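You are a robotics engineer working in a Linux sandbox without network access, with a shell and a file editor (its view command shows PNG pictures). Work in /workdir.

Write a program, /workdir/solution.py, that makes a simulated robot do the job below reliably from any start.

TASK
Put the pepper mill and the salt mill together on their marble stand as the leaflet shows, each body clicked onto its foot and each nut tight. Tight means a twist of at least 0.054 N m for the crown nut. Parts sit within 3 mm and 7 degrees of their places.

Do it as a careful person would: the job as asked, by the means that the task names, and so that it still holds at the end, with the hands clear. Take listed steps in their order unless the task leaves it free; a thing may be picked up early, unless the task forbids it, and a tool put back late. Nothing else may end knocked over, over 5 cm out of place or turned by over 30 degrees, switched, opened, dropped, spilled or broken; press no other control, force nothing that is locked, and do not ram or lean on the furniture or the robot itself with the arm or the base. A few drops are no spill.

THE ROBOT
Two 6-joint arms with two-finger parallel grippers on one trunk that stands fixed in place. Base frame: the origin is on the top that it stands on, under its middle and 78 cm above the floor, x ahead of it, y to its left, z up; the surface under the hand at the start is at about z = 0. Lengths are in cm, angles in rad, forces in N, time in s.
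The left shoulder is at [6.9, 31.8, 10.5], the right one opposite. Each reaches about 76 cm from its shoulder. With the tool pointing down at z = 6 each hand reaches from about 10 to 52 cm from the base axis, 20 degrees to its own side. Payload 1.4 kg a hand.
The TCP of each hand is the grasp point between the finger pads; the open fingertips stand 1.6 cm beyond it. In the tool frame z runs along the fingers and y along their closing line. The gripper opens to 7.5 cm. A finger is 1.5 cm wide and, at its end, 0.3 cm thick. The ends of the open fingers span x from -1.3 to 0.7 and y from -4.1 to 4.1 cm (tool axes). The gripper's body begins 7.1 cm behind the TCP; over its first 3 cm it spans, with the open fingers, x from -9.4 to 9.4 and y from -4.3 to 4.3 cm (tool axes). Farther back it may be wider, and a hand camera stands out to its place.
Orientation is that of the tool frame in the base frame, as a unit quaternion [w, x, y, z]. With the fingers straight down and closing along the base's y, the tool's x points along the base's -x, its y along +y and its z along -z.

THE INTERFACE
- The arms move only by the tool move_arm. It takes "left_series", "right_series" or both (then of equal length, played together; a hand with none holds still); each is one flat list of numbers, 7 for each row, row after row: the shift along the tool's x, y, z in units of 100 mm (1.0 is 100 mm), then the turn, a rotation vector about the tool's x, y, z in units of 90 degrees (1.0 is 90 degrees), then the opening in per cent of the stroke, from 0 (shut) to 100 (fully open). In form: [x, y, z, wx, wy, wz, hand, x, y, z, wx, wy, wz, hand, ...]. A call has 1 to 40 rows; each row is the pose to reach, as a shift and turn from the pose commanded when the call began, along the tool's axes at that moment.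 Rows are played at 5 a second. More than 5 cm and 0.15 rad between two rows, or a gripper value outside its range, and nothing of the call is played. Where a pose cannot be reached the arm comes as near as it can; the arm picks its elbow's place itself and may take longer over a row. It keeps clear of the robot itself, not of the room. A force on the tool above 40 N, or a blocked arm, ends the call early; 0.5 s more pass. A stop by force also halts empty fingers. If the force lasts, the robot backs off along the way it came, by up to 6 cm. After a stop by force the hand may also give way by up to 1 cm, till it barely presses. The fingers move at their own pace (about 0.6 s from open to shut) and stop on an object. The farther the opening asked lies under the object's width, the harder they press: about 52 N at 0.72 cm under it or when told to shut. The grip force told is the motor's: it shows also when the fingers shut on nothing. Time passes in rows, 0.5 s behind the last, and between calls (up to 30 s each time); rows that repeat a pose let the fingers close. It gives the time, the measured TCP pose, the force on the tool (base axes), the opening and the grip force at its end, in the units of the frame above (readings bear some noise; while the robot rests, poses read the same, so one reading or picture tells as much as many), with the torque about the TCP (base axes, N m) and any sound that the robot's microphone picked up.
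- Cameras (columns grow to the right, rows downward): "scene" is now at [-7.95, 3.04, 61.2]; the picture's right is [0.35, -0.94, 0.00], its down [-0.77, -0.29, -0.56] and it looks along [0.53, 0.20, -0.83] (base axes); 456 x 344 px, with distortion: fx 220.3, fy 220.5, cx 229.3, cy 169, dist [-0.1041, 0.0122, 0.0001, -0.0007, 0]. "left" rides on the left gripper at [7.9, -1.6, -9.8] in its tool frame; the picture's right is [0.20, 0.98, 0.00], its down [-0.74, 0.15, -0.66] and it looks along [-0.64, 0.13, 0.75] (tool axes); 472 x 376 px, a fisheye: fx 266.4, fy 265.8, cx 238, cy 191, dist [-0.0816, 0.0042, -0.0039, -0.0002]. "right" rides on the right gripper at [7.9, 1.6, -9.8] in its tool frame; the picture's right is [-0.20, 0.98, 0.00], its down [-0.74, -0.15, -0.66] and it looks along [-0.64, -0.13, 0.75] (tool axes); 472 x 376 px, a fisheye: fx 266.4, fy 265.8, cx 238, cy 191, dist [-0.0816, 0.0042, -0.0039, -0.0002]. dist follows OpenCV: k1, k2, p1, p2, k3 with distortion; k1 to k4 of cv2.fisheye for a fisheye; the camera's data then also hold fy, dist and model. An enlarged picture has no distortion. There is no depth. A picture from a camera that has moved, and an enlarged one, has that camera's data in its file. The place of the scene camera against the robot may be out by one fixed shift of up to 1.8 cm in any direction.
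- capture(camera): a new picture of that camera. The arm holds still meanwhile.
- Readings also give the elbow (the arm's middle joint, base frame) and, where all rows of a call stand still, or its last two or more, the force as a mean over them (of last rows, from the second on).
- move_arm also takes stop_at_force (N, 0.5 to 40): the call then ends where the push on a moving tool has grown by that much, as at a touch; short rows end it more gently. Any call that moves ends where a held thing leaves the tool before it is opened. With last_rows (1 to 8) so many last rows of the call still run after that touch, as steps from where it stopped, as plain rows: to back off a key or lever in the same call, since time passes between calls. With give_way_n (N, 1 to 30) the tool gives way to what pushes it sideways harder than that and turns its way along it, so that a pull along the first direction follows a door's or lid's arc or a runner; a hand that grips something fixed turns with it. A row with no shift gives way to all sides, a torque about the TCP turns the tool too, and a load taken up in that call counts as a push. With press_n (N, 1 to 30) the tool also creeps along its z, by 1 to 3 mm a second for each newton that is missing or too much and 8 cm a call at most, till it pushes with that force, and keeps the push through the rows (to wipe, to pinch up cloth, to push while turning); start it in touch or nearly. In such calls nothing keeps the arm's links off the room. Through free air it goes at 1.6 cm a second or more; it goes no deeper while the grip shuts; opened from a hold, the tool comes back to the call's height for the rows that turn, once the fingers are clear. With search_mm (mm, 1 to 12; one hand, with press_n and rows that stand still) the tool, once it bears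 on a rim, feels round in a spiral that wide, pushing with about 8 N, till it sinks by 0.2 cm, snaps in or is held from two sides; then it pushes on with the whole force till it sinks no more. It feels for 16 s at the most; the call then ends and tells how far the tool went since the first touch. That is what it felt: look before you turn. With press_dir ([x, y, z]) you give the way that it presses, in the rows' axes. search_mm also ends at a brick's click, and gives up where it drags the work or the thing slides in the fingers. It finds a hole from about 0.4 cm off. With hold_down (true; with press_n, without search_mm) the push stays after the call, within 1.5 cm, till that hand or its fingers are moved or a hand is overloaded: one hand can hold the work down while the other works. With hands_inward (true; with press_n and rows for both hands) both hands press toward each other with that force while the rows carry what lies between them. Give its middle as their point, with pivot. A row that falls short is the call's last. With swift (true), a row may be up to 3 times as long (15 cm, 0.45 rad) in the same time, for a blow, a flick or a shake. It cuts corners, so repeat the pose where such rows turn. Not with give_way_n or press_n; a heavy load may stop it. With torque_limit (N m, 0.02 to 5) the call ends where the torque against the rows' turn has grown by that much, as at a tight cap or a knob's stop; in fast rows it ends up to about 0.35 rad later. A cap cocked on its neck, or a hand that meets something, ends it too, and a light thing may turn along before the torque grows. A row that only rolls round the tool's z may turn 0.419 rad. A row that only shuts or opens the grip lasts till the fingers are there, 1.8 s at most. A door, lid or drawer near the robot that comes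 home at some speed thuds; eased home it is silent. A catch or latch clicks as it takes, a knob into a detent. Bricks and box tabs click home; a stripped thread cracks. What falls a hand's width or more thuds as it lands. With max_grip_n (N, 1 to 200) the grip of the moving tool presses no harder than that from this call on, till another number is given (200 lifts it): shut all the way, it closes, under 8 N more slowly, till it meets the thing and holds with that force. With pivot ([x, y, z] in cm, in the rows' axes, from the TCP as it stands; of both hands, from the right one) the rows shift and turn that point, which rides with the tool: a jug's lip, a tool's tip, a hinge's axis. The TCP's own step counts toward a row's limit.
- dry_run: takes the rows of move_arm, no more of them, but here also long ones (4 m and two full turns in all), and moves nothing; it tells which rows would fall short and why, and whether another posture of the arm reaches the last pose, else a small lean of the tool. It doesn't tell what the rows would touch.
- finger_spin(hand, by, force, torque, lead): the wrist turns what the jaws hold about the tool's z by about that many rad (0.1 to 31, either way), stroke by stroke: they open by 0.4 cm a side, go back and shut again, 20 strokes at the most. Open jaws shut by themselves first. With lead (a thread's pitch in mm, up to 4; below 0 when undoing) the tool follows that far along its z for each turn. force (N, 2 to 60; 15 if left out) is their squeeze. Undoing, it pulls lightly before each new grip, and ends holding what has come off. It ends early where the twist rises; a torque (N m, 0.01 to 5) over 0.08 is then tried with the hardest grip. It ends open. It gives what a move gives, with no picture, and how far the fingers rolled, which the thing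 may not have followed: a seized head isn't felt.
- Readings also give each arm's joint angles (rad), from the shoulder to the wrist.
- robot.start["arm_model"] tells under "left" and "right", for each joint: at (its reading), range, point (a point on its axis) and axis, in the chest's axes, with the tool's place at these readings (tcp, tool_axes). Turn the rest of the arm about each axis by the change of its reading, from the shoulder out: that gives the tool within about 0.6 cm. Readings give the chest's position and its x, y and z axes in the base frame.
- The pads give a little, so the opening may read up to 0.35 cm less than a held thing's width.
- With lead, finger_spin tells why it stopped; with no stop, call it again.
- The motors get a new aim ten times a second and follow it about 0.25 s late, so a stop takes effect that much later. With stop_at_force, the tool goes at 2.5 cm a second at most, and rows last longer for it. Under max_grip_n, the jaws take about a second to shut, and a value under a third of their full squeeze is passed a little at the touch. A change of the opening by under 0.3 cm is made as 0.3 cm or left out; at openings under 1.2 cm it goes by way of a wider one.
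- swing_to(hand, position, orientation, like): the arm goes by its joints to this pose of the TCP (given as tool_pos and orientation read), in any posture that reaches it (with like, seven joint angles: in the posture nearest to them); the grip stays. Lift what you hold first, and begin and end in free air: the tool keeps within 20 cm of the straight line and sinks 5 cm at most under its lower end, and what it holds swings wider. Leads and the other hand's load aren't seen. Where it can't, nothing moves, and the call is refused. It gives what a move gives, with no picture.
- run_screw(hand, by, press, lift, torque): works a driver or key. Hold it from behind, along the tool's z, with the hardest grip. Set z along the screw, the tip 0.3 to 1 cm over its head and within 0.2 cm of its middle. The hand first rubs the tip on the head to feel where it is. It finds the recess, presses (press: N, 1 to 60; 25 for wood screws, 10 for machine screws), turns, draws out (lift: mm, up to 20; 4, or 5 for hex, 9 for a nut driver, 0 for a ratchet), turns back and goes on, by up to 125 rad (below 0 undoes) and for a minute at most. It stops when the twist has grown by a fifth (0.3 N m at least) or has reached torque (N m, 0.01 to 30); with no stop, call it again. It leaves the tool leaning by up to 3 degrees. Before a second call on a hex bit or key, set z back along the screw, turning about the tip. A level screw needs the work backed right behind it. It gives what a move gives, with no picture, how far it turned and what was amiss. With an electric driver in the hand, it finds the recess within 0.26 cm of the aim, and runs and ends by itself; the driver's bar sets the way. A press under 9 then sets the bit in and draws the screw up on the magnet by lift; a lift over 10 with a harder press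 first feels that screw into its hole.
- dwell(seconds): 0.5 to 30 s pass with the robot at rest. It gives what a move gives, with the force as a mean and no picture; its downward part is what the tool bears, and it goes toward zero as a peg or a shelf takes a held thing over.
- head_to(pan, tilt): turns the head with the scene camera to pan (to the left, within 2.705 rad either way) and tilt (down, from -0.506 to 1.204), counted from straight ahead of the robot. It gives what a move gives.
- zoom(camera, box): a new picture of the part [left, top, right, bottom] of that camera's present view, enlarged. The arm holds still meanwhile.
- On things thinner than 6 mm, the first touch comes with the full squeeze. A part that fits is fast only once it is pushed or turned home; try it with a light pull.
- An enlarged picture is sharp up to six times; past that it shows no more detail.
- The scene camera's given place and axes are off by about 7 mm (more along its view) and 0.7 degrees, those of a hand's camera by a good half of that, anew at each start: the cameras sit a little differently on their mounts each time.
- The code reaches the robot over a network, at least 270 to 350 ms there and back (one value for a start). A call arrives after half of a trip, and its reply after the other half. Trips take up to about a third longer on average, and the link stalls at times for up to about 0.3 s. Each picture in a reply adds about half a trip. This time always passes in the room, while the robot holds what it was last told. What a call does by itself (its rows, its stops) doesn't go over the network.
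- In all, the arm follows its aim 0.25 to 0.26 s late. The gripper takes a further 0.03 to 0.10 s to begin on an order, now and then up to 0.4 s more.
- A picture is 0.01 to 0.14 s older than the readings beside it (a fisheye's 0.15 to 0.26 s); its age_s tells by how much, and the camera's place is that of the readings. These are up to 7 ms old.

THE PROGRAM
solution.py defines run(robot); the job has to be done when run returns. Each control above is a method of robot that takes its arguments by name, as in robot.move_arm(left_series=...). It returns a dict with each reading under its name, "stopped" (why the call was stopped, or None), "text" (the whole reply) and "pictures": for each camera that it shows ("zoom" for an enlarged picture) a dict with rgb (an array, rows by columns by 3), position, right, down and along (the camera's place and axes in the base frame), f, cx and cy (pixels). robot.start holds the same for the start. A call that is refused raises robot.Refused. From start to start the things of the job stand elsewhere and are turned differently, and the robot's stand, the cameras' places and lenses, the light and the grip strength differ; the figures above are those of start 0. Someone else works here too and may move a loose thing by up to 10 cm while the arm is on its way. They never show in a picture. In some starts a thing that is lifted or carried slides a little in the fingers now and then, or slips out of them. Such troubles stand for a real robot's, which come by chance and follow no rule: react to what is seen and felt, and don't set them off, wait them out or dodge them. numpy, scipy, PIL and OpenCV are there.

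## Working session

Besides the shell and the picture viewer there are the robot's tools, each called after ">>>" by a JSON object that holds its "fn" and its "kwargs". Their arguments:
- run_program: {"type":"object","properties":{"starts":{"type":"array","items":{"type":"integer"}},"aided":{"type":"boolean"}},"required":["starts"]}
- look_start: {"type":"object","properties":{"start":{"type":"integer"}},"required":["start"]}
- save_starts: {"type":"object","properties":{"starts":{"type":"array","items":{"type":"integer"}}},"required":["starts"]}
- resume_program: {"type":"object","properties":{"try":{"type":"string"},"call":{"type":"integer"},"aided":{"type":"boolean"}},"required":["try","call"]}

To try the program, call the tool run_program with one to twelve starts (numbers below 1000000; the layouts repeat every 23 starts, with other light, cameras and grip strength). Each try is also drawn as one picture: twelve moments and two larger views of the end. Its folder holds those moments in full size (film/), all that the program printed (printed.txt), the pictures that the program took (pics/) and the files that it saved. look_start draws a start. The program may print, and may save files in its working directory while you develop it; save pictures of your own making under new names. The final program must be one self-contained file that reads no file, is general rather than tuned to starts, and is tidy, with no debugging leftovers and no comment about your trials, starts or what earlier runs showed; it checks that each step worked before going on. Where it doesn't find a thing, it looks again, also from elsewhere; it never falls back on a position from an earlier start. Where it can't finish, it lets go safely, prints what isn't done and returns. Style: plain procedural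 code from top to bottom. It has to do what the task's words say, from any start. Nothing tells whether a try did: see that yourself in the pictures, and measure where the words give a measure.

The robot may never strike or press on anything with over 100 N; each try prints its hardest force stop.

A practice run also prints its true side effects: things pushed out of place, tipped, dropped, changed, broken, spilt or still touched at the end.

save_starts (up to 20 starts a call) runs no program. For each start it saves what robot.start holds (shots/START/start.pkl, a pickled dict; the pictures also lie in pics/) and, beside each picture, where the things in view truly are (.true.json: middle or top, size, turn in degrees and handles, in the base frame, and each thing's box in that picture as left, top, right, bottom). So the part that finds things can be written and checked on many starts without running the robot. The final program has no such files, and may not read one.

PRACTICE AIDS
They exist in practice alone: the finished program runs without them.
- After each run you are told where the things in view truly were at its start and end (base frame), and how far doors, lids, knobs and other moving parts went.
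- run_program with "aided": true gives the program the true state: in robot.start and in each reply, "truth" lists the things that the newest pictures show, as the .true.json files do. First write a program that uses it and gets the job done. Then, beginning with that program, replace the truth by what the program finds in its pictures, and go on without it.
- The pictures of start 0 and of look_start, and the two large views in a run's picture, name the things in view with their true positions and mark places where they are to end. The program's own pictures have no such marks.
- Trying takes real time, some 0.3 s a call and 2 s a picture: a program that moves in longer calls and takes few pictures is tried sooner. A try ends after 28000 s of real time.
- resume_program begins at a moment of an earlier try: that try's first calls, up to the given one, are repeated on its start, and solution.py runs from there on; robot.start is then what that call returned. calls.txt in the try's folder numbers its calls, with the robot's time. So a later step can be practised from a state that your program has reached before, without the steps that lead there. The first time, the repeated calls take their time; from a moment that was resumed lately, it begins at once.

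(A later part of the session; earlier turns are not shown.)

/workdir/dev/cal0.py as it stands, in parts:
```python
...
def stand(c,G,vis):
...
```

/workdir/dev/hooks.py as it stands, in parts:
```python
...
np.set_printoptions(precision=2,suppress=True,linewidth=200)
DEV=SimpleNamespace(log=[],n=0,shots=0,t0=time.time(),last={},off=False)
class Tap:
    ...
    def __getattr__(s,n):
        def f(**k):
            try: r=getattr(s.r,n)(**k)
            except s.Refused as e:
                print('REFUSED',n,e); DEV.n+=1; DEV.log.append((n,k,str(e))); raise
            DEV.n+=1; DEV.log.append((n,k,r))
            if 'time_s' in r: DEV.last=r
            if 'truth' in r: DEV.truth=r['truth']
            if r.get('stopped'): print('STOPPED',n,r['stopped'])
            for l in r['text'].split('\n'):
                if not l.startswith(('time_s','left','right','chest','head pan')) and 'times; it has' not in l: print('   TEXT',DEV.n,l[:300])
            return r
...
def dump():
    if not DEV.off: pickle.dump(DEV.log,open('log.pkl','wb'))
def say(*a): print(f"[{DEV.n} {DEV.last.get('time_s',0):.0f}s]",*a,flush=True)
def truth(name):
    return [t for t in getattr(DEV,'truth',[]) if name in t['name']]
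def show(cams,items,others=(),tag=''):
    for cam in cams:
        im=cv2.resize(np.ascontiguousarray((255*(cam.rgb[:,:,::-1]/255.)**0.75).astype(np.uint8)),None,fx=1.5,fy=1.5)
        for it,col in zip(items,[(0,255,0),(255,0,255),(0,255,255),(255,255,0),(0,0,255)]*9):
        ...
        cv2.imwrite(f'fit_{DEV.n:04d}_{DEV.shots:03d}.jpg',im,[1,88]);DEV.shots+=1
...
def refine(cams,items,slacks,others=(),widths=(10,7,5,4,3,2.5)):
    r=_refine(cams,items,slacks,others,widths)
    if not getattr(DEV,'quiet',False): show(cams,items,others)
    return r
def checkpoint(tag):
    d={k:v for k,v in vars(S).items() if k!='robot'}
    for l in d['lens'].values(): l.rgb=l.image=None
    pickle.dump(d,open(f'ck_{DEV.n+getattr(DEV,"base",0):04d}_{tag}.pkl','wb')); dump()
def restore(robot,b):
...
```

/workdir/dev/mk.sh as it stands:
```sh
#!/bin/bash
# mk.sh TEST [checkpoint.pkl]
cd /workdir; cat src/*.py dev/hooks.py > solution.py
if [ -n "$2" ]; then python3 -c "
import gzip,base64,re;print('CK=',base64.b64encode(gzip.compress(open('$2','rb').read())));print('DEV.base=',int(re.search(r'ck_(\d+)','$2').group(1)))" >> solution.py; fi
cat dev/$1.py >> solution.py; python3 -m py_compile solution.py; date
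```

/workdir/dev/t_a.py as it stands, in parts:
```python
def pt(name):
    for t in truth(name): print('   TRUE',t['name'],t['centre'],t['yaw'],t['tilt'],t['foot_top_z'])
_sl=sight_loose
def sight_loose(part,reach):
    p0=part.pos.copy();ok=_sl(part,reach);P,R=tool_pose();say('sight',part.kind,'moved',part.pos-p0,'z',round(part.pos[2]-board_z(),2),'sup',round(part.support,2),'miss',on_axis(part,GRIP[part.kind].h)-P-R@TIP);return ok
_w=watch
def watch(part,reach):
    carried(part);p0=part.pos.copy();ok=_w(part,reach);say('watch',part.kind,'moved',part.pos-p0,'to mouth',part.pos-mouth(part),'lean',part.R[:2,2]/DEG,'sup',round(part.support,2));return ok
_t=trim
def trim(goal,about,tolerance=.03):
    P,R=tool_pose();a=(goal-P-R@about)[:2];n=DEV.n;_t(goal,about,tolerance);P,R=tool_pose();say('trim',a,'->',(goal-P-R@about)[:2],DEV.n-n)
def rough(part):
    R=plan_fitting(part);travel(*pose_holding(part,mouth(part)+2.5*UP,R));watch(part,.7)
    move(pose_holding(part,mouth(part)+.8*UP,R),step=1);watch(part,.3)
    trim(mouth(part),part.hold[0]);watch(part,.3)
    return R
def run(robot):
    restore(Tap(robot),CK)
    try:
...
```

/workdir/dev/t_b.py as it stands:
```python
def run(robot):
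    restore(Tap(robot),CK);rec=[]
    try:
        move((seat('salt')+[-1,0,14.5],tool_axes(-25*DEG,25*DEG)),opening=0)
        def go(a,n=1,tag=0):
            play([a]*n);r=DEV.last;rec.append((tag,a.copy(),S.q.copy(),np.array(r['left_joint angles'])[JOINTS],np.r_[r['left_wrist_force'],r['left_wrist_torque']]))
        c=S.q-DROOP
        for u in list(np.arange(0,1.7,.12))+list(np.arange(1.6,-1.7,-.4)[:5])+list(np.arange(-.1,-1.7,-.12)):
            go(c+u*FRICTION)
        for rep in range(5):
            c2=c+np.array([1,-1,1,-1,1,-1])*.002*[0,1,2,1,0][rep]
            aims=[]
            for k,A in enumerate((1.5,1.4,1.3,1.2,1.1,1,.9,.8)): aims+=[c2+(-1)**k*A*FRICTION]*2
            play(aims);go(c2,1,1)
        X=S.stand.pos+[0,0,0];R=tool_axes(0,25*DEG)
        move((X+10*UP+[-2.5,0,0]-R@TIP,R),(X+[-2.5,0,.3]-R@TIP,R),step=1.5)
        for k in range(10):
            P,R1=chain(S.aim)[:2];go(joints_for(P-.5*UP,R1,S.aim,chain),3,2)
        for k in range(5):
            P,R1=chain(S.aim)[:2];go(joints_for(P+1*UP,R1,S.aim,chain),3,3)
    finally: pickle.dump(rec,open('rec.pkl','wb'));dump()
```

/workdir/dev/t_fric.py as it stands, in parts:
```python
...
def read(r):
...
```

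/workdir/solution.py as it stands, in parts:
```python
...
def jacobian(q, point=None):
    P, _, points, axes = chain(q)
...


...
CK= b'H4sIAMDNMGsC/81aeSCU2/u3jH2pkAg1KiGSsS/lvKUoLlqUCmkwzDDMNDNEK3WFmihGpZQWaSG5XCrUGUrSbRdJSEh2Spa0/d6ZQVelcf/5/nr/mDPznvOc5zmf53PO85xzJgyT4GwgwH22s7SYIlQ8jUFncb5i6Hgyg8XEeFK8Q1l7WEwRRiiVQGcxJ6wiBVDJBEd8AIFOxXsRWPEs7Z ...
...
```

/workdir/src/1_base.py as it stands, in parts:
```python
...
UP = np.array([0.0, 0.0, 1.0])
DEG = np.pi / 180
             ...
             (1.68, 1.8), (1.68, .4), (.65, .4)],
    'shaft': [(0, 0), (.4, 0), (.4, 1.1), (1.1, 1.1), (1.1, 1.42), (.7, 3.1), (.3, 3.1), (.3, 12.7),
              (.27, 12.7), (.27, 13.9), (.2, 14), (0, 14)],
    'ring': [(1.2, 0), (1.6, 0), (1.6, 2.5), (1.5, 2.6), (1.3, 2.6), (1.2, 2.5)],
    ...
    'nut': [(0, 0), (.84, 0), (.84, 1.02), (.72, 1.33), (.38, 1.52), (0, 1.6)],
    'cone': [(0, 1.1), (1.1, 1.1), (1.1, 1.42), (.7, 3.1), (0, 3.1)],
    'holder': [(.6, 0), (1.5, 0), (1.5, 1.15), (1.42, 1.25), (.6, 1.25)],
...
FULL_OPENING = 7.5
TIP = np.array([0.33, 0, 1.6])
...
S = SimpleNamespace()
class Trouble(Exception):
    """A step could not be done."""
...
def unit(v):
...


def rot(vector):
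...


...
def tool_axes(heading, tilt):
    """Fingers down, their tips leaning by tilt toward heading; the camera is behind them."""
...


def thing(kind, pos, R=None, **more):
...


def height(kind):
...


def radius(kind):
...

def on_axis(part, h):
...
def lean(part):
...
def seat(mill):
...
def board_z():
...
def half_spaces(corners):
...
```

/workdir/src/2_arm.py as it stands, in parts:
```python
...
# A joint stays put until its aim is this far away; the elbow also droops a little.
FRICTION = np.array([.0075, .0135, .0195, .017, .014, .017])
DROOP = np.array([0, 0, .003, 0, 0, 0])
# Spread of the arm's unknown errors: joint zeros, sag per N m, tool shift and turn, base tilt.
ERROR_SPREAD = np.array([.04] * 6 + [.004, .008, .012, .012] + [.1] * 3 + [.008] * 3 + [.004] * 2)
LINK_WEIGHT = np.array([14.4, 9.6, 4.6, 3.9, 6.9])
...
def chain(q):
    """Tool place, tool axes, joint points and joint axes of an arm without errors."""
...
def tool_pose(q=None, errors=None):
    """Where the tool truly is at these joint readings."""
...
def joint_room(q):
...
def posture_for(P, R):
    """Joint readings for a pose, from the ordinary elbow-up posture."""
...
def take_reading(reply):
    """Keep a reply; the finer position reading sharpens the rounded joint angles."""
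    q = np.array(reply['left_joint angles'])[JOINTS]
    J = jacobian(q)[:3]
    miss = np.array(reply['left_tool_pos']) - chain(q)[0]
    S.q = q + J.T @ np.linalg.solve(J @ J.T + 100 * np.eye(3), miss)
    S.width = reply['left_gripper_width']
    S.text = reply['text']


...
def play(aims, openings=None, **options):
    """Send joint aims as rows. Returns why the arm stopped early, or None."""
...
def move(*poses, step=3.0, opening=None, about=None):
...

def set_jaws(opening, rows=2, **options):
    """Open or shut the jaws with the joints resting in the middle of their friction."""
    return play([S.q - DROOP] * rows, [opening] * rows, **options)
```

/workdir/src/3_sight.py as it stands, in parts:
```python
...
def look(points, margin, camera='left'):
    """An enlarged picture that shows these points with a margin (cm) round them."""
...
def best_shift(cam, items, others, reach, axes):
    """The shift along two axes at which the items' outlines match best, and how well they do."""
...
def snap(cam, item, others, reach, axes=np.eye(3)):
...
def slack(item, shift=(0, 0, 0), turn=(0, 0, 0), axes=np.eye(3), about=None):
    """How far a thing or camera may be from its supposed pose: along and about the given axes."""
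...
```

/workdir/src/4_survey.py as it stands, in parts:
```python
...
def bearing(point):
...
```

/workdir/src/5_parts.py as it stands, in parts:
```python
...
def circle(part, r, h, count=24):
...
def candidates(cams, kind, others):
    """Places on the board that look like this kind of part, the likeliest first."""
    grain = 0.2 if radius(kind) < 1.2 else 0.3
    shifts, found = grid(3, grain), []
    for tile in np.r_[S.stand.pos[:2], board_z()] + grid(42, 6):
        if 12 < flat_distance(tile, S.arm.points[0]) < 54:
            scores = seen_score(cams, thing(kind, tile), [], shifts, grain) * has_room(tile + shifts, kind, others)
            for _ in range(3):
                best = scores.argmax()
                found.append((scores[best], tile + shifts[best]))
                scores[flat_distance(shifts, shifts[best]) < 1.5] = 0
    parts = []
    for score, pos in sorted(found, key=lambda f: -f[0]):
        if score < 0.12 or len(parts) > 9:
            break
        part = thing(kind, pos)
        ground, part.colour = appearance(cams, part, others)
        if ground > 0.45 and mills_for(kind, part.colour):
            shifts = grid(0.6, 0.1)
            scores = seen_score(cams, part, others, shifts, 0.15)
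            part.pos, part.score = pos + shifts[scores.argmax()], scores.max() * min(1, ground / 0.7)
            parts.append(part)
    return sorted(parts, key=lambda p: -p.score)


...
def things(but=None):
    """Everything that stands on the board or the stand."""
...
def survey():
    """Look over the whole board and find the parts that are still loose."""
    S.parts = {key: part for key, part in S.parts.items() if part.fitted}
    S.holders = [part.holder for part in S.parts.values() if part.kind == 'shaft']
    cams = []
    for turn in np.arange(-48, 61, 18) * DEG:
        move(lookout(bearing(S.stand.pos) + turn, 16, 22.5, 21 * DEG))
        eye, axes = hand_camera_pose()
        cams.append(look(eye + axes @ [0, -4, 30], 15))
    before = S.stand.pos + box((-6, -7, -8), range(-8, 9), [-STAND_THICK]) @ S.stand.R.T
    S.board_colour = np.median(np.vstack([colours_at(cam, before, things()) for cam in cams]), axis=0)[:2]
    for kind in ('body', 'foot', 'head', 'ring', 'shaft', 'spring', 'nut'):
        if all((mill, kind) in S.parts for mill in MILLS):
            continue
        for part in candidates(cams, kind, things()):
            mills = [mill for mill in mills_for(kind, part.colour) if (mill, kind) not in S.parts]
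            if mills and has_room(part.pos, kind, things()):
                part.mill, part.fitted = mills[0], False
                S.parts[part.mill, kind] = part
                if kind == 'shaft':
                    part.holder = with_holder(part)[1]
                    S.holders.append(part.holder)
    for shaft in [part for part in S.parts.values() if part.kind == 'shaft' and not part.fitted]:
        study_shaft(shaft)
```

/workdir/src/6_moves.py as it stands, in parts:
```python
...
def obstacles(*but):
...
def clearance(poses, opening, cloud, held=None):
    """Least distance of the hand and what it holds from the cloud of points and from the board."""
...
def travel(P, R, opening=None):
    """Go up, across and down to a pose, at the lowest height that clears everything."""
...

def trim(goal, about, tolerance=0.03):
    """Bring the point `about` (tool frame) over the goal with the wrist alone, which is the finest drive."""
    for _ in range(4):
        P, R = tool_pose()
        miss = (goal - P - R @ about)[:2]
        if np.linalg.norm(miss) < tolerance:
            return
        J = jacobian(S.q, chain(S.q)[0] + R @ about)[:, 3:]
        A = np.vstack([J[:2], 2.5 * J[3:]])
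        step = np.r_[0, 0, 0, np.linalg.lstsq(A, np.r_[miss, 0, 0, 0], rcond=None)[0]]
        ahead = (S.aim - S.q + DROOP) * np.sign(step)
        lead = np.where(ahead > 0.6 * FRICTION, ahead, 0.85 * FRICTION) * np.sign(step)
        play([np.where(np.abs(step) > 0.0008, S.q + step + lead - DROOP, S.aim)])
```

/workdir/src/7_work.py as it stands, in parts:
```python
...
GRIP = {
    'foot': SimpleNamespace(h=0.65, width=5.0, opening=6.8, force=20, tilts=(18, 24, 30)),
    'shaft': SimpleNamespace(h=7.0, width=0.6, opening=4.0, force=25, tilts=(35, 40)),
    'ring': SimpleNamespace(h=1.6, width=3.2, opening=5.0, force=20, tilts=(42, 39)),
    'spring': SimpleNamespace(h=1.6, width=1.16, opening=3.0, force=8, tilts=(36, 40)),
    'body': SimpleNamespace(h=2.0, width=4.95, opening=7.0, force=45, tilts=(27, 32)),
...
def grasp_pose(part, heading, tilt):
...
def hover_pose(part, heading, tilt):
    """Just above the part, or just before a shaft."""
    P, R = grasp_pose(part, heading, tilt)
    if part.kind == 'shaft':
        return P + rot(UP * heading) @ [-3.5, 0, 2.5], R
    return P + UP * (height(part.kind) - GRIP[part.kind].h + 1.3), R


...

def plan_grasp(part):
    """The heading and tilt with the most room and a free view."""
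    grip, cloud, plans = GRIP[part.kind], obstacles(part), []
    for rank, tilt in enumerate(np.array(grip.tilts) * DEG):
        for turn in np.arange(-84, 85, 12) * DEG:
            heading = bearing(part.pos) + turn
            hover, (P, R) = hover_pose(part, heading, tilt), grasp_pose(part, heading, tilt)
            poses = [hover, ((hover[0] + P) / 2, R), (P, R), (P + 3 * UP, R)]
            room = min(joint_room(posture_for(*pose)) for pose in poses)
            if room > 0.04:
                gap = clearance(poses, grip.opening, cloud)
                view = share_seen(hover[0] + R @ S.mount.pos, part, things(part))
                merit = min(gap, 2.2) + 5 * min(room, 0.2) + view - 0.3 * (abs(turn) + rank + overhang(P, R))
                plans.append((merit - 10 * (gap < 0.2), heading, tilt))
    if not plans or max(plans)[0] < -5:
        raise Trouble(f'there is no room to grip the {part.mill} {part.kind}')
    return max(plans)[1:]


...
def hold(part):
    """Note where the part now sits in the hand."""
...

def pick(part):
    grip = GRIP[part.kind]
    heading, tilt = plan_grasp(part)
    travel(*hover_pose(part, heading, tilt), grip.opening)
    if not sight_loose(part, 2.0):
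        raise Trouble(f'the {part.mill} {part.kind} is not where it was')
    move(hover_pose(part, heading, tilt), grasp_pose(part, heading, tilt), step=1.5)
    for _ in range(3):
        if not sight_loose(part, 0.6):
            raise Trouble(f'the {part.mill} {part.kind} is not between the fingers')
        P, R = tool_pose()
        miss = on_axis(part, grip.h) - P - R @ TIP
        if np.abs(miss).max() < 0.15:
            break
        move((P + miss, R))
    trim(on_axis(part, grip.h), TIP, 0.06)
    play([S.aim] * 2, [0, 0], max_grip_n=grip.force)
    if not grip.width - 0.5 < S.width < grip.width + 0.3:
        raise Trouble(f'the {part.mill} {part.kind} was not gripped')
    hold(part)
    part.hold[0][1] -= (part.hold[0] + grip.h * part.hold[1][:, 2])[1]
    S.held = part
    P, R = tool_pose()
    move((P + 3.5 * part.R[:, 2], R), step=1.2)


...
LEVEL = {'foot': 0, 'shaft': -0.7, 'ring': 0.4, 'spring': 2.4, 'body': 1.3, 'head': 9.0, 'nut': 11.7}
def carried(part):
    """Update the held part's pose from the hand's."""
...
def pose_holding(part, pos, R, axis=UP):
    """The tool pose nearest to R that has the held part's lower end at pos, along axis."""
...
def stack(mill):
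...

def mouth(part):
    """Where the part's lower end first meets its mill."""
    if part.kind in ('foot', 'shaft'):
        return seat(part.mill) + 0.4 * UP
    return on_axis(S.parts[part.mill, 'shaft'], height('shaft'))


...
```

```bash
cd /workdir; cat > /tmp/f.py <<'E'
import pickle,numpy as np,sys
np.set_printoptions(precision=1,suppress=True,linewidth=200)
rec=pickle.load(open(sys.argv[1]+'/rec.pkl','rb'));q0=rec[0][3]
for t,a,q,qr,w in rec: print(t,((a-q0)*1e3).round().astype(int),((qr-q0)*1e3).round().astype(int),w[:3])
E
python3 /tmp/f.py runs/012_start0
```

```text
0 [ 1  0 -2 -2  0 -1] [0 0 0 0 0 0] [ 0.4 -0.5 -0.7]
0 [2 1 1 0 2 1] [0 0 0 0 0 0] [0.5 0.7 0.1]
0 [3 3 3 2 4 3] [2 0 0 0 0 0] [-0.4  0.6 -0.2]
0 [4 5 6 4 5 5] [2 0 1 0 0 0] [ 1.1  1.3 -0.1]
0 [5 6 8 6 7 7] [2 0 1 0 0 2] [0.5 0.7 0.4]
0 [ 6  8 10  8  9  9] [2 1 1 0 4 2] [ 0.1 -0.3  0.1]
0 [ 7 10 13 10 10 11] [2 1 1 0 4 2] [0.7 0.6 0.9]
0 [ 8 11 15 12 12 13] [2 0 7 0 4 2] [1.3 0.6 1.5]
0 [ 9 13 17 14 14 15] [4 1 8 0 4 2] [0.7 1.2 1.4]
0 [ 9 14 20 16 15 17] [4 1 8 5 7 4] [-0.1  1.   0.4]
0 [10 16 22 18 17 19] [4 1 8 5 7 4] [0.7 0.6 1.5]
0 [11 18 24 20 19 21] [ 4  1 10  7  9  4] [-0.2  0.9 -0.3]
0 [12 19 27 22 21 23] [ 4  3 17 11  9  6] [0.3 1.6 1.5]
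0 [13 21 29 24 22 25] [ 4  5 17 12 12  9] [-0.5  0.8  0.2]
0 [14 23 31 26 24 28] [ 5  5 21 12 16 13] [0.2 1.5 1.7]
0 [13 21 30 25 23 26] [ 5  5 21 12 16 13] [-0.5  1.1  0.5]
0 [10 16 22 18 17 19] [ 5  5 21 14 14 13] [-1.2  0.9 -0.6]
0 [ 7 11 14 11 12 13] [ 5  5 21 14 14 13] [-0.8  0.1 -1.4]
0 [4 5 6 4 6 6] [ 4  5 21 12 14 13] [-0.1  0.2 -1.2]
0 [ 1  0 -2 -2  0 -1] [ 2  3 19 12 11 11] [-1.3  0.1 -0.2]
0 [ 1 -1 -3 -4 -1 -3] [ 2  5 19 12 11  7] [-1.  -1.  -2.8]
0 [ 0 -3 -6 -6 -3 -5] [ 0  3 12 11  7  6] [-0.6 -1.1 -2.1]
0 [-1 -5 -8 -8 -4 -7] [ 2  3 12  7  7  6] [-0.5  0.5 -1.2]
0 [ -2  -6 -10 -10  -6  -9] [2 3 8 5 7 4] [-1.4  0.4 -2.3]
0 [ -3  -8 -13 -12  -8 -11] [2 3 7 2 5 0] [-0.9 -0.6 -1.9]
0 [ -4 -10 -15 -14  -9 -13] [ 2  3  3  2  5 -1] [-0.4 -0.7 -1.6]
0 [ -5 -11 -18 -16 -11 -15] [ 0  3  3 -3  0 -1] [-0.5 -0.9 -1.9]
0 [ -6 -13 -20 -18 -13 -17] [ 0  3  1 -3  0 -5] [-1.2 -0.5 -3. ]
0 [ -7 -14 -22 -20 -14 -19] [ 0  3 -4 -3 -3 -5] [-0.9 -0.9 -1.6]
0 [ -8 -16 -25 -22 -16 -21] [  0   0  -4 -14  -5  -7] [ 1.  -1.2  0.2]
0 [ -8 -18 -27 -25 -18 -23] [  0   0  -6 -14  -5  -7] [-0.9 -1.7 -1.7]
0 [ -9 -19 -29 -27 -20 -25] [ -2   0  -9 -14  -7 -12] [ 0.  -1.3 -2.2]
0 [-10 -21 -32 -29 -21 -27] [ -2   0 -11 -14 -10 -14] [-1.  -0.8 -2.5]
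0 [-11 -23 -34 -31 -23 -29] [ -2  -6 -14 -19 -12 -14] [ 0.9 -1.9 -1.7]
```

```bash
cd /workdir
python3 - <<'E'
p='dev/t_b.py';s=open(p).read()
a=s.index("        for u in list(");b=s.index("        X=S.stand.pos+[0,0,0]")
s=s[:a]+'''        sg=np.array([1,1,1,1,1,1.]);ax=chain(S.q)[3];sg[2]=-np.sign(ax[1]@ax[2]);sg[3]=np.sign(ax[1]@ax[3])
        for mode in (0,1):
          for rep in range(7):
            c2=c+.003*[0,1,2,3,2,1,0][rep]
            aims=[]
            if mode==0:
                for k,A in enumerate((1.3,1.25,1.2,1.1,1,.9,.8,.6)): aims+=[c2+(-1)**k*A*FRICTION*sg]*2
            else:
                for k,A in enumerate(np.linspace(1.7,.7,12)): aims+=[c2+(-1)**k*A*FRICTION*sg]
            play(aims);go(c2,1,1)
'''+s[b:]
open(p,'w').write(s)
E
dev/mk.sh t_b runs/011_start0/ck_0085_foot.pkl
```

```text
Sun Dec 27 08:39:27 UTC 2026
```

>>> {"fn": "resume_program", "kwargs": {"try": "011_start0", "call": 85}}

```text
start 0: the program ran to its end; ended at 284 s after 46 calls; force stops 1, the hardest at 41 N; side effects: none; picture: runs/013_start0/film.png
truly, at the start (base frame, cm): pepper mill foot middle [35.0, 51.2, 4.6], turned -90.0 degrees; silver cone shaft middle [44.5, 43.9, 10.6], turned -91.0 degrees; silver burr ring middle [26.0, 59.7, 4.9], turned -90.0 degrees; mill spring middle [28.5, 53.7, 5.0], turned -90.0 degrees; pepper mill head middle [43.5, 59.4, 5.3], turned -90.0 degrees; salt mill foot middle [26.5, 15.7, 4.6], turned -90.0 degrees; white cone shaft middle [35.7, 15.0, 10.6], turned -90.0 degrees; white burr ring middle [26.5, 24.7, 4.9], turned -90.0 degrees; mill spring middle [28.5, 48.2, 5.0], turned -90.0 degrees; salt mill head middle [35.0, 59.4, 5.3], turned -90.0 degrees; pepper mill body middle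 [43.5, 51.2, 7.7], turned -90.0 degrees; crown nut middle [23.3, 53.7, 4.4], turned -90.0 degrees; salt mill body middle [43.5, 15.0, 7.7], turned -90.0 degrees; crown nut middle [23.3, 48.2, 4.4], turned -90.0 degrees; potato piece middle [40.7, -33.4, 3.4], turned -87.0 degrees; potato piece middle [45.7, -33.1, 3.7], turned -82.0 degrees
truly, at the end (base frame, cm): pepper mill foot middle [39.6, 35.0, 6.6], turned -112.0 degrees; silver cone shaft middle [44.5, 43.9, 10.6], turned -91.0 degrees; pepper mill head middle [43.5, 59.4, 5.3], turned -90.0 degrees; salt mill foot middle [26.5, 15.7, 4.6], turned -90.0 degrees; white cone shaft middle [35.7, 15.0, 10.6], turned -90.0 degrees; white burr ring middle [26.5, 24.7, 4.9], turned -90.0 degrees; salt mill head middle [35.0, 59.4, 5.3], turned -90.0 degrees; pepper mill body middle [43.5, 51.2, 7.7], turned -90.0 degrees; salt mill body middle [43.5, 15.0, 7.7], turned -90.0 degrees; marble mill stand middle [39.6, 30.2, 4.8], turned -90.0 degrees; potato piece middle [40.7, -33.4, 3.4], turned -87.0 degrees; potato piece middle [45.7, -33.1, 3.7], turned -82.0 degrees; potato piece middle [43.9, -31.0, 2.3], turned -92.0 degrees; potato piece middle [42.2, -35.7, 2.9], turned -97.0 degrees; bamboo block middle [34.5, 37.2, 2.4], turned -90.0 degrees; wooden bowl middle [41.8, -37.9, 4.2], turned -90.0 degrees
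STOPPED move_arm stopped in row 3 (left hand): the force on the tool passed its limit at 41 N (the readings are from after the stop); the commanded pose is now the measured one
   TEXT 40 stops so far: 1, the hardest at 41 N
   TEXT 40 stopped in row 3 (left hand): the force on the tool passed its limit at 41 N (the readings are from after the stop); the commanded pose is now the measured one
   TEXT 41 stops so far: 1, the hardest at 41 N
   TEXT 42 stops so far: 1, the hardest at 41 N
   TEXT 43 stops so far: 1, the hardest at 41 N
   TEXT 44 stops so far: 1, the hardest at 41 N
   TEXT 45 stops so far: 1, the hardest at 41 N
   TEXT 46 stops so far: 1, the hardest at 41 N
```

```bash
cd /workdir; python3 /tmp/f.py runs/013_start0 | head -14; cat > /tmp/g.py <<'E'
import sys;sys.path.insert(0,'/workdir')
from solution import *
np.set_printoptions(precision=3)
vars(S).update(pickle.load(open('runs/011_start0/ck_0085_foot.pkl','rb')))
rec=pickle.load(open('runs/013_start0/rec.pkl','rb'));D=[];T=[]
for t,a,q,qr,w in rec:
    J=jacobian(q);tau=J[:3].T@w[:3]/100+J[3:].T@w[3:]
    if t>1: print(t,a-q,tau,w[:3],chain(q)[0]);D.append(a-q);T.append(tau)
D,T=np.array(D),np.array(T)
for j in range(6): print(j,np.polyfit(D[:,j],T[:,j],1))
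E
python3 /tmp/g.py
```

```text
1 [ 2  1 -8  2 -2  0] [0 0 0 0 0 0] [0.8 0.6 0. ]
1 [ 5  4 -5  5  1  3] [6 0 0 5 4 5] [-1.   0.5 -1.1]
1 [ 8  7 -2  8  4  6] [6 6 0 8 5 7] [-0.3  0.1 -1.4]
1 [11 10  1 11  7  9] [ 7  9  2 14  7 10] [-0.8 -1.  -0.8]
1 [ 8  7 -2  8  4  6] [ 7  9  0 10  7  7] [ 0.9 -0.2  0.7]
1 [ 5  4 -5  5  1  3] [ 7  7 -2  3  4  5] [1.  0.  0.2]
1 [ 2  1 -8  2 -2  0] [ 4  6 -3  1  0  0] [ 0.5 -0.4 -1. ]
1 [ 2  1 -8  2 -2  0] [ 4  6 -3  1  0  2] [ 0.4 -0.7  0.3]
1 [ 5  4 -5  5  1  3] [ 4  6 -3  5  2  2] [-0.7  0.6 -0.5]
1 [ 8  7 -2  8  4  6] [ 7  6 -2  5  5  5] [1.  0.5 0.9]
1 [11 10  1 11  7  9] [9 6 0 7 9 9] [-0.2  0.8  1.1]
1 [ 8  7 -2  8  4  6] [ 7  6 -2 12  9  7] [-0.3 -0.1 -1.2]
1 [ 5  4 -5  5  1  3] [ 6  6 -2  5  5  7] [0.3 0.  0.4]
1 [ 2  1 -8  2 -2  0] [ 4  6 -2  5  4  5] [-1.1 -0.3 -0.9]
2 [-0.01   0.021  0.021 -0.026  0.006  0.007] [ 0.254 -1.891 -1.91  -0.246 -0.093  0.01 ] [-0.5 -0.8  6.9] [36.662 30.189  7.306]
2 [-0.009  0.028  0.034 -0.045  0.006  0.007] [ 0.652 -3.257 -3.338 -0.46  -0.275  0.054] [-0.7 -2.1 11.9] [36.66  30.198  7.289]
2 [-0.008  0.038  0.043 -0.059  0.007  0.007] [ 0.614 -3.995 -3.463 -0.058 -0.239  0.015] [-3.3 -1.9 14.7] [36.668 30.24   7.243]
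2 [-0.007  0.051  0.049 -0.07   0.008  0.007] [ 0.54  -4.687 -3.931  0.058 -0.21   0.021] [-4.5 -1.7 17.4] [36.658 30.228  7.224]
2 [-0.007  0.064  0.055 -0.082  0.008  0.007] [ 0.197 -5.605 -4.336  0.382 -0.008 -0.033] [-6.9 -0.6 21. ] [36.648 30.228  7.191]
2 [-0.007  0.07   0.06  -0.094  0.008  0.007] [ 0.437 -6.171 -4.424  0.672 -0.156  0.013] [-8.9 -1.4 23.2] [36.622 30.219  6.94 ]
2 [-0.007  0.079  0.069 -0.109  0.008  0.007] [ 0.621 -6.915 -5.253  0.514 -0.225  0.026] [-8.9 -2.  26. ] [36.617 30.219  6.871]
2 [-0.007  0.09   0.077 -0.125  0.008  0.007] [ 0.257 -8.097 -5.75   0.876 -0.028 -0.001] [-12.   -0.9  30.4] [36.622 30.219  6.826]
2 [-0.008  0.102  0.08  -0.142  0.009  0.007] [ 0.173 -8.613 -6.197  0.937  0.03  -0.059] [-12.6  -0.5  32.8] [36.459 30.21   6.63 ]
2 [-0.009  0.127  0.101 -0.164  0.011  0.007] [ 0.072 -0.384 -0.347 -0.047 -0.043  0.034] [-0.3 -0.3  1.3] [36.758 30.127  7.34 ]
3 [-0.002 -0.008 -0.024  0.015 -0.     0.   ] [ 0.06   0.602  0.906  0.314 -0.015 -0.001] [-0.9 -0.2 -2.2] [36.371 30.109  7.4  ]
3 [-0.001 -0.015 -0.021  0.014 -0.     0.   ] [-0.052  0.703  0.943  0.27   0.009 -0.009] [-0.6  0.2 -2.6] [36.46  30.127  8.301]
3 [-0.001 -0.017 -0.022  0.014 -0.     0.   ] [-0.     0.329  0.316  0.025  0.007 -0.034] [ 0.2  0.1 -1.2] [36.467 30.127  9.207]
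3 [-0.001 -0.016 -0.022  0.013 -0.     0.   ] [-0.041  0.596  0.592  0.05   0.015 -0.023] [ 0.3  0.2 -2.2] [36.483 30.118 10.226]
3 [-0.002 -0.016 -0.025  0.016 -0.     0.   ] [ 0.153  0.759  0.801  0.102 -0.086  0.022] [ 0.2 -0.5 -2.8] [36.501 30.109 11.142]
0 [-50.362  -0.029]
1 [-52.299  -1.02 ]
2 [-47.334  -0.864]
3 [-2.874  0.064]
4 [-9.542 -0.038]
5 [ 2.565 -0.009]
```

```bash
cd /workdir
python3 - <<'E'
p='src/2_arm.py';s=open(p).read()
s=s.replace("DROOP = np.array([0, 0, .003, 0, 0, 0])\n","DROOP = np.array([0, 0, .003, 0, 0, 0])\nSTIFFNESS = np.array([80, 80, 80, 10, 10, 10])\n")
s=s.replace("FRICTION = np.array([.0075, .0135,","FRICTION = np.array([.0075, .015,")
open(p,'w').write(s)
p='src/6_moves.py';s=open(p).read()
a=s.index("def trim(")
s=s[:a]+'''def shoulder_arc(about):
    """How the point `about` (tool frame) moves for each rad of the shoulder."""
    P, R = chain(S.q)[:2]
    return jacobian(S.q, P + R @ about)[:3, 1]


def miss_below(goal, about):
    """By how much the shoulder's arc would carry the point `about` past the goal."""
    P, R = tool_pose()
    miss, arc = goal - P - R @ about, shoulder_arc(about)
    return (miss - arc * miss[2] / arc[2])[:2]


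def trim(goal, about, tolerance):
    """Aim the shoulder's arc at the goal. The wrist is rocked less and less, which overcomes its friction."""
    bias = np.zeros(3)
    for _ in range(4):
        miss = miss_below(goal, about)
        if np.linalg.norm(miss) < tolerance:
            return
        P, R = chain(S.q)[:2]
        J, arc = jacobian(S.q, P + R @ about)[:, 3:], shoulder_arc(about)
        A = np.vstack([J[:2] - np.outer(arc[:2] / arc[2], J[2]), 2.5 * J[3:]])
        wrist = S.q[3:] + np.linalg.lstsq(A, np.r_[miss, 0, 0, 0], rcond=None)[0]
        play([np.r_[(S.q - DROOP)[:3], wrist + bias + swing_size * FRICTION[3:]]
              for swing_size in np.repeat([1.4, -1.3, 1.15, -1.0, 0.85, -0.6, 0], 2)[:-1]])
        bias += 0.6 * (wrist - S.q[3:])


def dip(depth, about):
    """Lower the hand by the shoulder alone; friction holds the other joints."""
    turn, rest = -depth / shoulder_arc(about)[2], S.q - DROOP
    count = int(abs(depth) / 0.2) + 2
    return play([rest + np.eye(6)[1] * (turn * u + np.sign(turn) * FRICTION[1]) for u in np.linspace(0, 1, count)])


def pushing(force, about):
    """The change of aim that makes the point `about` push with this force (N)."""
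    P, R = chain(S.q)[:2]
    return jacobian(S.q, P + R @ about)[:3].T @ force / 100 / STIFFNESS
'''
open(p,'w').write(s)

p='src/1_base.py';s=open(p).read()
s=s.replace("""[(0, 0), (.4, 0), (.4, 1.1), (1.1, 1.1), (1.1, 1.42), (.7, 3.1), (.3, 3.1), (.3, 12.7),
              (.27, 12.7), (.27, 13.9), (.2, 14), (0, 14)]""","""[(0, 1.1), (1.1, 1.1), (1.1, 1.3), (.62, 2.9), (.3, 2.9), (.3, 12.7),
              (.27, 12.7), (.27, 13.9), (.2, 14), (0, 14)]""").replace("(1.1, 1.42), (.7, 3.1), (0, 3.1)","(1.1, 1.3), (.62, 2.9), (0, 2.9)")
open(p,'w').write(s)

p='src/5_parts.py';s=open(p).read()
s=s.replace('''    for shaft in [part''','''    S.area = half_spaces(np.array([t.pos[:2] for t in things()] + [S.stand.pos[:2] + k for k in np.eye(2)]))
    for shaft in [part''')
open(p,'w').write(s)

p='src/7_work.py';s=open(p).read()
s=s.replace('''    for _ in range(3):
        if not sight_loose(part, 0.6):
            raise Trouble(f'the {part.mill} {part.kind} is not between the fingers')
        P, R = tool_pose()
        miss = on_axis(part, grip.h) - P - R @ TIP
        if np.abs(miss).max() < 0.15:
            break
        move((P + miss, R))
    trim(on_axis(part, grip.h), TIP, 0.06)
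    play([S.aim] * 2, [0, 0], max_grip_n=grip.force)
''','''    for _ in range(3):
        if not sight_loose(part, 0.6):
            raise Trouble(f'the {part.mill} {part.kind} is not between the fingers')
        if np.linalg.norm(off_grip(part)) < 0.4:
            break
        move(grasp_pose(part, heading, tilt))
    trim(on_axis(part, grip.h), TIP, 0.1)
    if abs(off_grip(part)[2]) > 0.1:
        dip(-off_grip(part)[2], TIP)
    set_jaws(0, max_grip_n=grip.force)
''')
s=s.replace('''def pick(part):''','''def off_grip(part):
    P, R = tool_pose()
    return on_axis(part, GRIP[part.kind].h) - P - R @ TIP


def pick(part):''')
s=s.replace('''                plans.append((merit - 10 * (gap < 0.2), heading, tilt))
''','''                if part.kind == 'shaft':
                    merit += max(heading_merit(part.mill, heading + k) for k in np.arange(-2, 3) * np.pi / 2)
                plans.append((merit - 10 * (gap < 0.2), heading, tilt))
''')
s=s.replace('''def plan_grasp(part):''','''def heading_merit(mill, heading):
    """At a mill the hand should point outward, yet crosswise to the scene camera's view."""
    view = unit((seat(mill) - S.lens['scene'].pos) * [1, 1, 0])
    return 2 * min(abs(np.cross(view, rot(UP * heading)[:, 0])[2]), 0.8) - 0.8 * (heading - bearing(seat(mill))) ** 2


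def plan_grasp(part):''')
a=s.index("def mouth(part)")
s=s[:a]+'''def level_of(part):
    return part.pos[2] - S.stand.pos[2]


def on_mill(mill, level):
    """The point of a mill's axis at this height; the shaft may lean a little in its socket."""
    shaft = S.parts[mill, 'shaft']
    if not shaft.fitted:
        return seat(mill) + level * UP
    return seat(mill) + level * shaft.R[:, 2] / shaft.R[2, 2]


def plan_fitting(part, top):
    """Tool axes for putting a part on its mill."""
    R, plans = tool_pose()[1], []
    cloud, goal = obstacles(*stack(part.mill)), seat(part.mill)
    turns = bearing(goal) - np.arctan2(-R[1, 0], -R[0, 0]) + np.arange(-60, 61, 10) * DEG
    if part.kind == 'shaft':
        peg = S.stand.R.T @ R @ part.hold[1][:, 0]
        turns = np.arange(-2, 3) * np.pi / 2 - np.arctan2(peg[1], peg[0])
    for turn in turns:
        turned = rot(UP * turn) @ R
        poses = [pose_holding(part, goal + UP * h, turned) for h in np.linspace(top, LEVEL[part.kind] + 0.5, 4)]
        room = min(joint_room(posture_for(*pose)) for pose in poses)
        if room > 0.02:
            gap = clearance(poses, GRIP[part.kind].opening, cloud)
            merit = heading_merit(part.mill, np.arctan2(-turned[1, 0], -turned[0, 0]))
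            plans.append((min(gap, 2) + 10 * min(room, 0.12) + merit, poses[0][1]))
    if not plans:
        raise Trouble(f'the {part.mill} mill is out of reach')
    return max(plans, key=lambda plan: plan[0])[1]


def watch(part, reach):
    """Measure a part against its mill in both cameras. Tells whether it was seen."""
    if part is S.held:
        carried(part)
    level, shaft = level_of(part), S.parts[part.mill, 'shaft']
    fixed = [t for t in stack(part.mill) if t is not part] + [S.stand]
    below = thing('rim', on_mill(part.mill, 0 if level < 6 else min(level - 2.5, 8.5)))
    points = np.vstack([circle(part, radius(part.kind), 0), circle(part, radius(part.kind), min(height(part.kind), 9)),
                        circle(below, 2.9, 0)])
    cams = [look(points, 0.3 + reach), look(np.vstack([points, seat(part.mill)]), 1 + reach, 'scene')]
    others = things(part) + [part]
    for cam in cams:
        cam.pos -= best_shift(cam, fixed, others, reach + 0.2, cam.R)[0]
    snap(cams[0], part, others, reach + 0.2, cams[0].R)
    slacks = [slack(part, [.3] * 3, [.03, .08, .03], tool_pose()[1], on_axis(part, GRIP[part.kind].h)),
              *[slack(cam, [.2] * 3) for cam in cams]]
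    if shaft.fitted and shaft is not part:
        slacks.append(slack(shaft, [0, 0, .02], [.03, .03, 0], about=seat(part.mill)))
    refine(cams, [part] + fixed, slacks, others, (14, 10, 7, 5, 4, 3, 2.5))
    hold(part)
    return part.support > 0.4


def line_up(part, R, level, gap, tolerance):
    """Bring the held part to just over a level of its mill, aimed at the mill's axis."""
    for _ in range(5):
        goal = on_mill(part.mill, level)
        miss = np.linalg.norm(miss_below(goal, part.hold[0]))
        if miss > 0.45 or abs(level_of(part) - level - gap) > 0.3 or lean(part) > 3 * DEG:
            move(pose_holding(part, goal + gap * UP, R), step=1.5)
        elif miss > tolerance:
            trim(goal, part.hold[0], 0.7 * tolerance)
        else:
            return
        if not watch(part, 0.3):
            raise Trouble(f'the {part.mill} {part.kind} is out of sight')


def let_go(part):
    set_jaws(min(GRIP[part.kind].width + 1.4, FULL_OPENING))
    S.held = None
    P, R = tool_pose()
    move((P - 3.5 * R[:, 2], R), step=1.5)
'''
open(p,'w').write(s)

p='dev/hooks.py';s=open(p).read()
s=s.replace("    if not getattr(DEV,'quiet',False): show(cams,items,others)\n","""    if not getattr(DEV,'quiet',False):
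        show(cams,items,others)
        import copy
        DEV.views.append((DEV.n,[SimpleNamespace(**{k:copy.copy(v) for k,v in vars(c).items() if k not in('image','fields')}) for c in cams],copy.deepcopy((items,list(others)))))
""").replace("off=False)","off=False,views=[])").replace("pickle.dump(DEV.log,open('log.pkl','wb'))","pickle.dump(DEV.log,open('log.pkl','wb'));pickle.dump(DEV.views,open('views.pkl','wb'))")
s=s.replace("and 'times; it has' not in l","and 'times; it has' not in l and 'stops so far' not in l")
s+='''
def pt(name):
    for t in truth(name):
        if abs(t['centre'][0]-S.stand.pos[0])<3.5 and abs(t['centre'][1]-S.stand.pos[1])<9: print('   TRUE',t['name'],t['centre'],t['yaw'],t['tilt'],t['foot_top_z'])
if 'watch' in globals():
    _sl=sight_loose
    def sight_loose(part,reach):
        p0=part.pos.copy();ok=_sl(part,reach);say('sight',part.kind,'moved',part.pos-p0,'z',round(part.pos[2]-board_z(),2),'sup',round(part.support,2),'off',off_grip(part));return ok
    _w=watch
    def watch(part,reach):
        if part is S.held: carried(part)
        p0=part.pos.copy();ok=_w(part,reach);sh=S.parts[part.mill,'shaft']
        say('watch',part.kind,'d',part.pos-p0,'L',round(level_of(part),2),'off',(part.pos-on_mill(part.mill,level_of(part)))[:2],'lean',(part.R[:2,2]/DEG).round(1),'rod',(sh.R[:2,2]/DEG).round(1),'s',round(part.support,2));return ok
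    _t=trim
    def trim(goal,about,tolerance):
        a=miss_below(goal,about);n=DEV.n;_t(goal,about,tolerance)
        if DEV.n>n: say('trim',a,'->',miss_below(goal,about),DEV.n-n)
'''
open(p,'w').write(s)
E
cat > dev/t_c.py <<'E'
def gate(part,R,level,gap,tol,depth):
    line_up(part,R,level,gap,tol);dip(level_of(part)-level+depth,part.hold[0]);watch(part,.3)
def start(kind,top,name):
    part=S.parts['pepper',kind];pick(part);R=plan_fitting(part,top);say('== width',S.width,'heading',np.arctan2(-R[1,0],-R[0,0])/DEG)
    travel(*pose_holding(part,on_mill('pepper',top),R));watch(part,.7);pt(name);return part,R
def end(part,name):
    pt(name);let_go(part);watch(part,.4);pt(name);part.fitted=True;checkpoint(part.kind)
def run(robot):
    restore(Tap(robot),CK)
    try:
        part,R=start('shaft',2.8,'silver cone');gate(part,R,0,.6,.05,.9);end(part,'silver cone')
        part,R=start('ring',14.8,'silver');move(pose_holding(part,on_mill('pepper',12),R),pose_holding(part,on_mill('pepper',3),R),step=1.5);watch(part,.3)
        gate(part,R,1.9,.4,.07,.7);end(part,'silver')
        part,R=start('spring',14.8,'spring');gate(part,R,13.3,.4,.05,.5);checkpoint('sp')
        move(pose_holding(part,on_mill('pepper',3.2),R),step=1.2);watch(part,.3);end(part,'spring')
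        b=S.parts['pepper','body'];R=tool_axes(bearing(b.pos),0*DEG)
        for z,t in ((24,25),):
            R=tool_axes(bearing(b.pos),t*DEG);travel(b.pos*[1,1,0]+UP*z+rot(UP*bearing(b.pos))@[4,0,0],R);look(on_axis(b,6),4)
    finally: dump()
E
dev/mk.sh t_c runs/011_start0/ck_0085_foot.pkl
```

```text
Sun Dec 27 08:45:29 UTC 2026
```

>>> {"fn": "resume_program", "kwargs": {"try": "011_start0", "call": 85, "aided": true}}

```text
start 0: the program crashed; ended at 200 s after 7 calls; force stops 0; side effects: peppermill shaft is still touched; picture: runs/014_start0/film.png
truly, at the start (base frame, cm): pepper mill foot middle [35.0, 51.2, 4.6], turned -90.0 degrees; silver cone shaft middle [44.5, 43.9, 10.6], turned -91.0 degrees; silver burr ring middle [26.0, 59.7, 4.9], turned -90.0 degrees; mill spring middle [28.5, 53.7, 5.0], turned -90.0 degrees; pepper mill head middle [43.5, 59.4, 5.3], turned -90.0 degrees; salt mill foot middle [26.5, 15.7, 4.6], turned -90.0 degrees; white cone shaft middle [35.7, 15.0, 10.6], turned -90.0 degrees; white burr ring middle [26.5, 24.7, 4.9], turned -90.0 degrees; mill spring middle [28.5, 48.2, 5.0], turned -90.0 degrees; salt mill head middle [35.0, 59.4, 5.3], turned -90.0 degrees; pepper mill body middle [43.5, 51.2, 7.7], turned -90.0 degrees; crown nut middle [23.3, 53.7, 4.4], turned -90.0 degrees; salt mill body middle [43.5, 15.0, 7.7], turned -90.0 degrees; crown nut middle [23.3, 48.2, 4.4], turned -90.0 degrees; potato piece middle [40.7, -33.4, 3.4], turned -87.0 degrees; potato piece middle [45.7, -33.1, 3.7], turned -82.0 degrees
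truly, at the end (base frame, cm): pepper mill foot middle [39.5, 35.0, 6.6], turned -112.0 degrees; silver cone shaft middle [44.5, 43.9, 10.6], turned -91.0 degrees; pepper mill head middle [43.5, 59.4, 5.3], turned -90.0 degrees; salt mill foot middle [26.5, 15.7, 4.6], turned -90.0 degrees; white cone shaft middle [35.7, 15.0, 10.6], turned -90.0 degrees; white burr ring middle [26.5, 24.7, 4.9], turned -90.0 degrees; pepper mill body middle [43.5, 51.2, 7.7], turned -90.0 degrees; salt mill body middle [43.5, 15.0, 7.7], turned -90.0 degrees; potato piece middle [40.7, -33.4, 3.4], turned -87.0 degrees; potato piece middle [45.7, -33.1, 3.7], turned -82.0 degrees; potato piece middle [43.9, -31.0, 2.3], turned -92.0 degrees; potato piece middle [42.2, -35.7, 2.9], turned -97.0 degrees; wooden bowl middle [41.8, -37.9, 4.2], turned -90.0 degrees; potato piece middle [46.9, -30.8, 2.5], turned -91.0 degrees; potato piece middle [39.0, -35.4, 1.7], turned -91.0 degrees; potato piece middle [43.5, -33.2, 1.1], turned -103.0 degrees
[2 190s] sight shaft moved [-0.5  -0.31  0.05] z 0.04 sup 0.86 off [ 3.17 -1.21 -2.3 ]
[4 193s] sight shaft moved [ 0.05 -0.11 -0.  ] z 0.04 sup 0.69 off [ 0.17 -0.21 -0.21]
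[5 197s] trim [ 0.17 -0.21] -> [ 0.02 -0.05] 1
Traceback (most recent call last):
  File "solution.py", line 1296, in run
    part,R=start('shaft',2.8,'silver cone');gate(part,R,0,.6,.05,.9);end(part,'silver cone')
           ~~~~~^^^^^^^^^^^^^^^^^^^^^^^^^^^
  File "solution.py", line 1289, in start
    part=S.parts['pepper',kind];pick(part);R=plan_fitting(part,top);say('== width',S.width,'heading',np.arctan2(-R[1,0],-R[0,0])/DEG)
                                ~~~~^^^^^^
  File "solution.py", line 1116, in pick
    raise Trouble(f'the {part.mill} {part.kind} was not gripped')
<run_path>.Trouble: the pepper shaft was not gripped
```

```bash
cd /workdir; python3 - <<'E'
import pickle,numpy as np
for r,I in (('014',(5,6,7)),('011',(14,15,32,46,47))):
  L=pickle.load(open(f'/workdir/runs/{r}_start0/log.pkl','rb'))
  for i in I:
    n,k,r=L[i];print(i,len(k['left_series'])//7,k['left_series'][-1],r['time_s'],r['left_gripper_width'],r['left_grip_force'])
E
```

```text
5 13 53.333333333333336 197.4 3.91 0.0
6 3 53.333333333333336 198.9 3.91 0.0
7 2 0.0 200.2 1.9 0.1
14 2 0.0 158.3 4.91 19.3
15 6 0.0 160.4 4.91 19.6
32 2 82.66666666666667 183.7 6.19 0.1
46 2 0.0 205.5 0.49 27.2
47 6 0.0 207.6 0.49 26.9
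```

```bash
cd /workdir; python3 - <<'E'
p='src/2_arm.py';s=open(p).read()
a=s.index("def set_jaws")
s=s[:a]+'''def set_jaws(opening, **options):
    """Open or shut the jaws with the joints resting in the middle of their friction."""
    rest = S.q - DROOP
    play([rest] * 3, [S.opening, opening, opening], **options)
    for _ in range(3):
        if abs(S.width - opening) < 0.3 or (S.width > opening and S.squeeze > 2):
            break
        play([rest] * 2)


'''
s=s.replace("    S.width = reply['left_gripper_width']\n","    S.width, S.squeeze = reply['left_gripper_width'], reply['left_grip_force']\n")
open(p,'w').write(s)
E
dev/mk.sh t_c runs/011_start0/ck_0085_foot.pkl
```

```text
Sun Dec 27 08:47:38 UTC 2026
```

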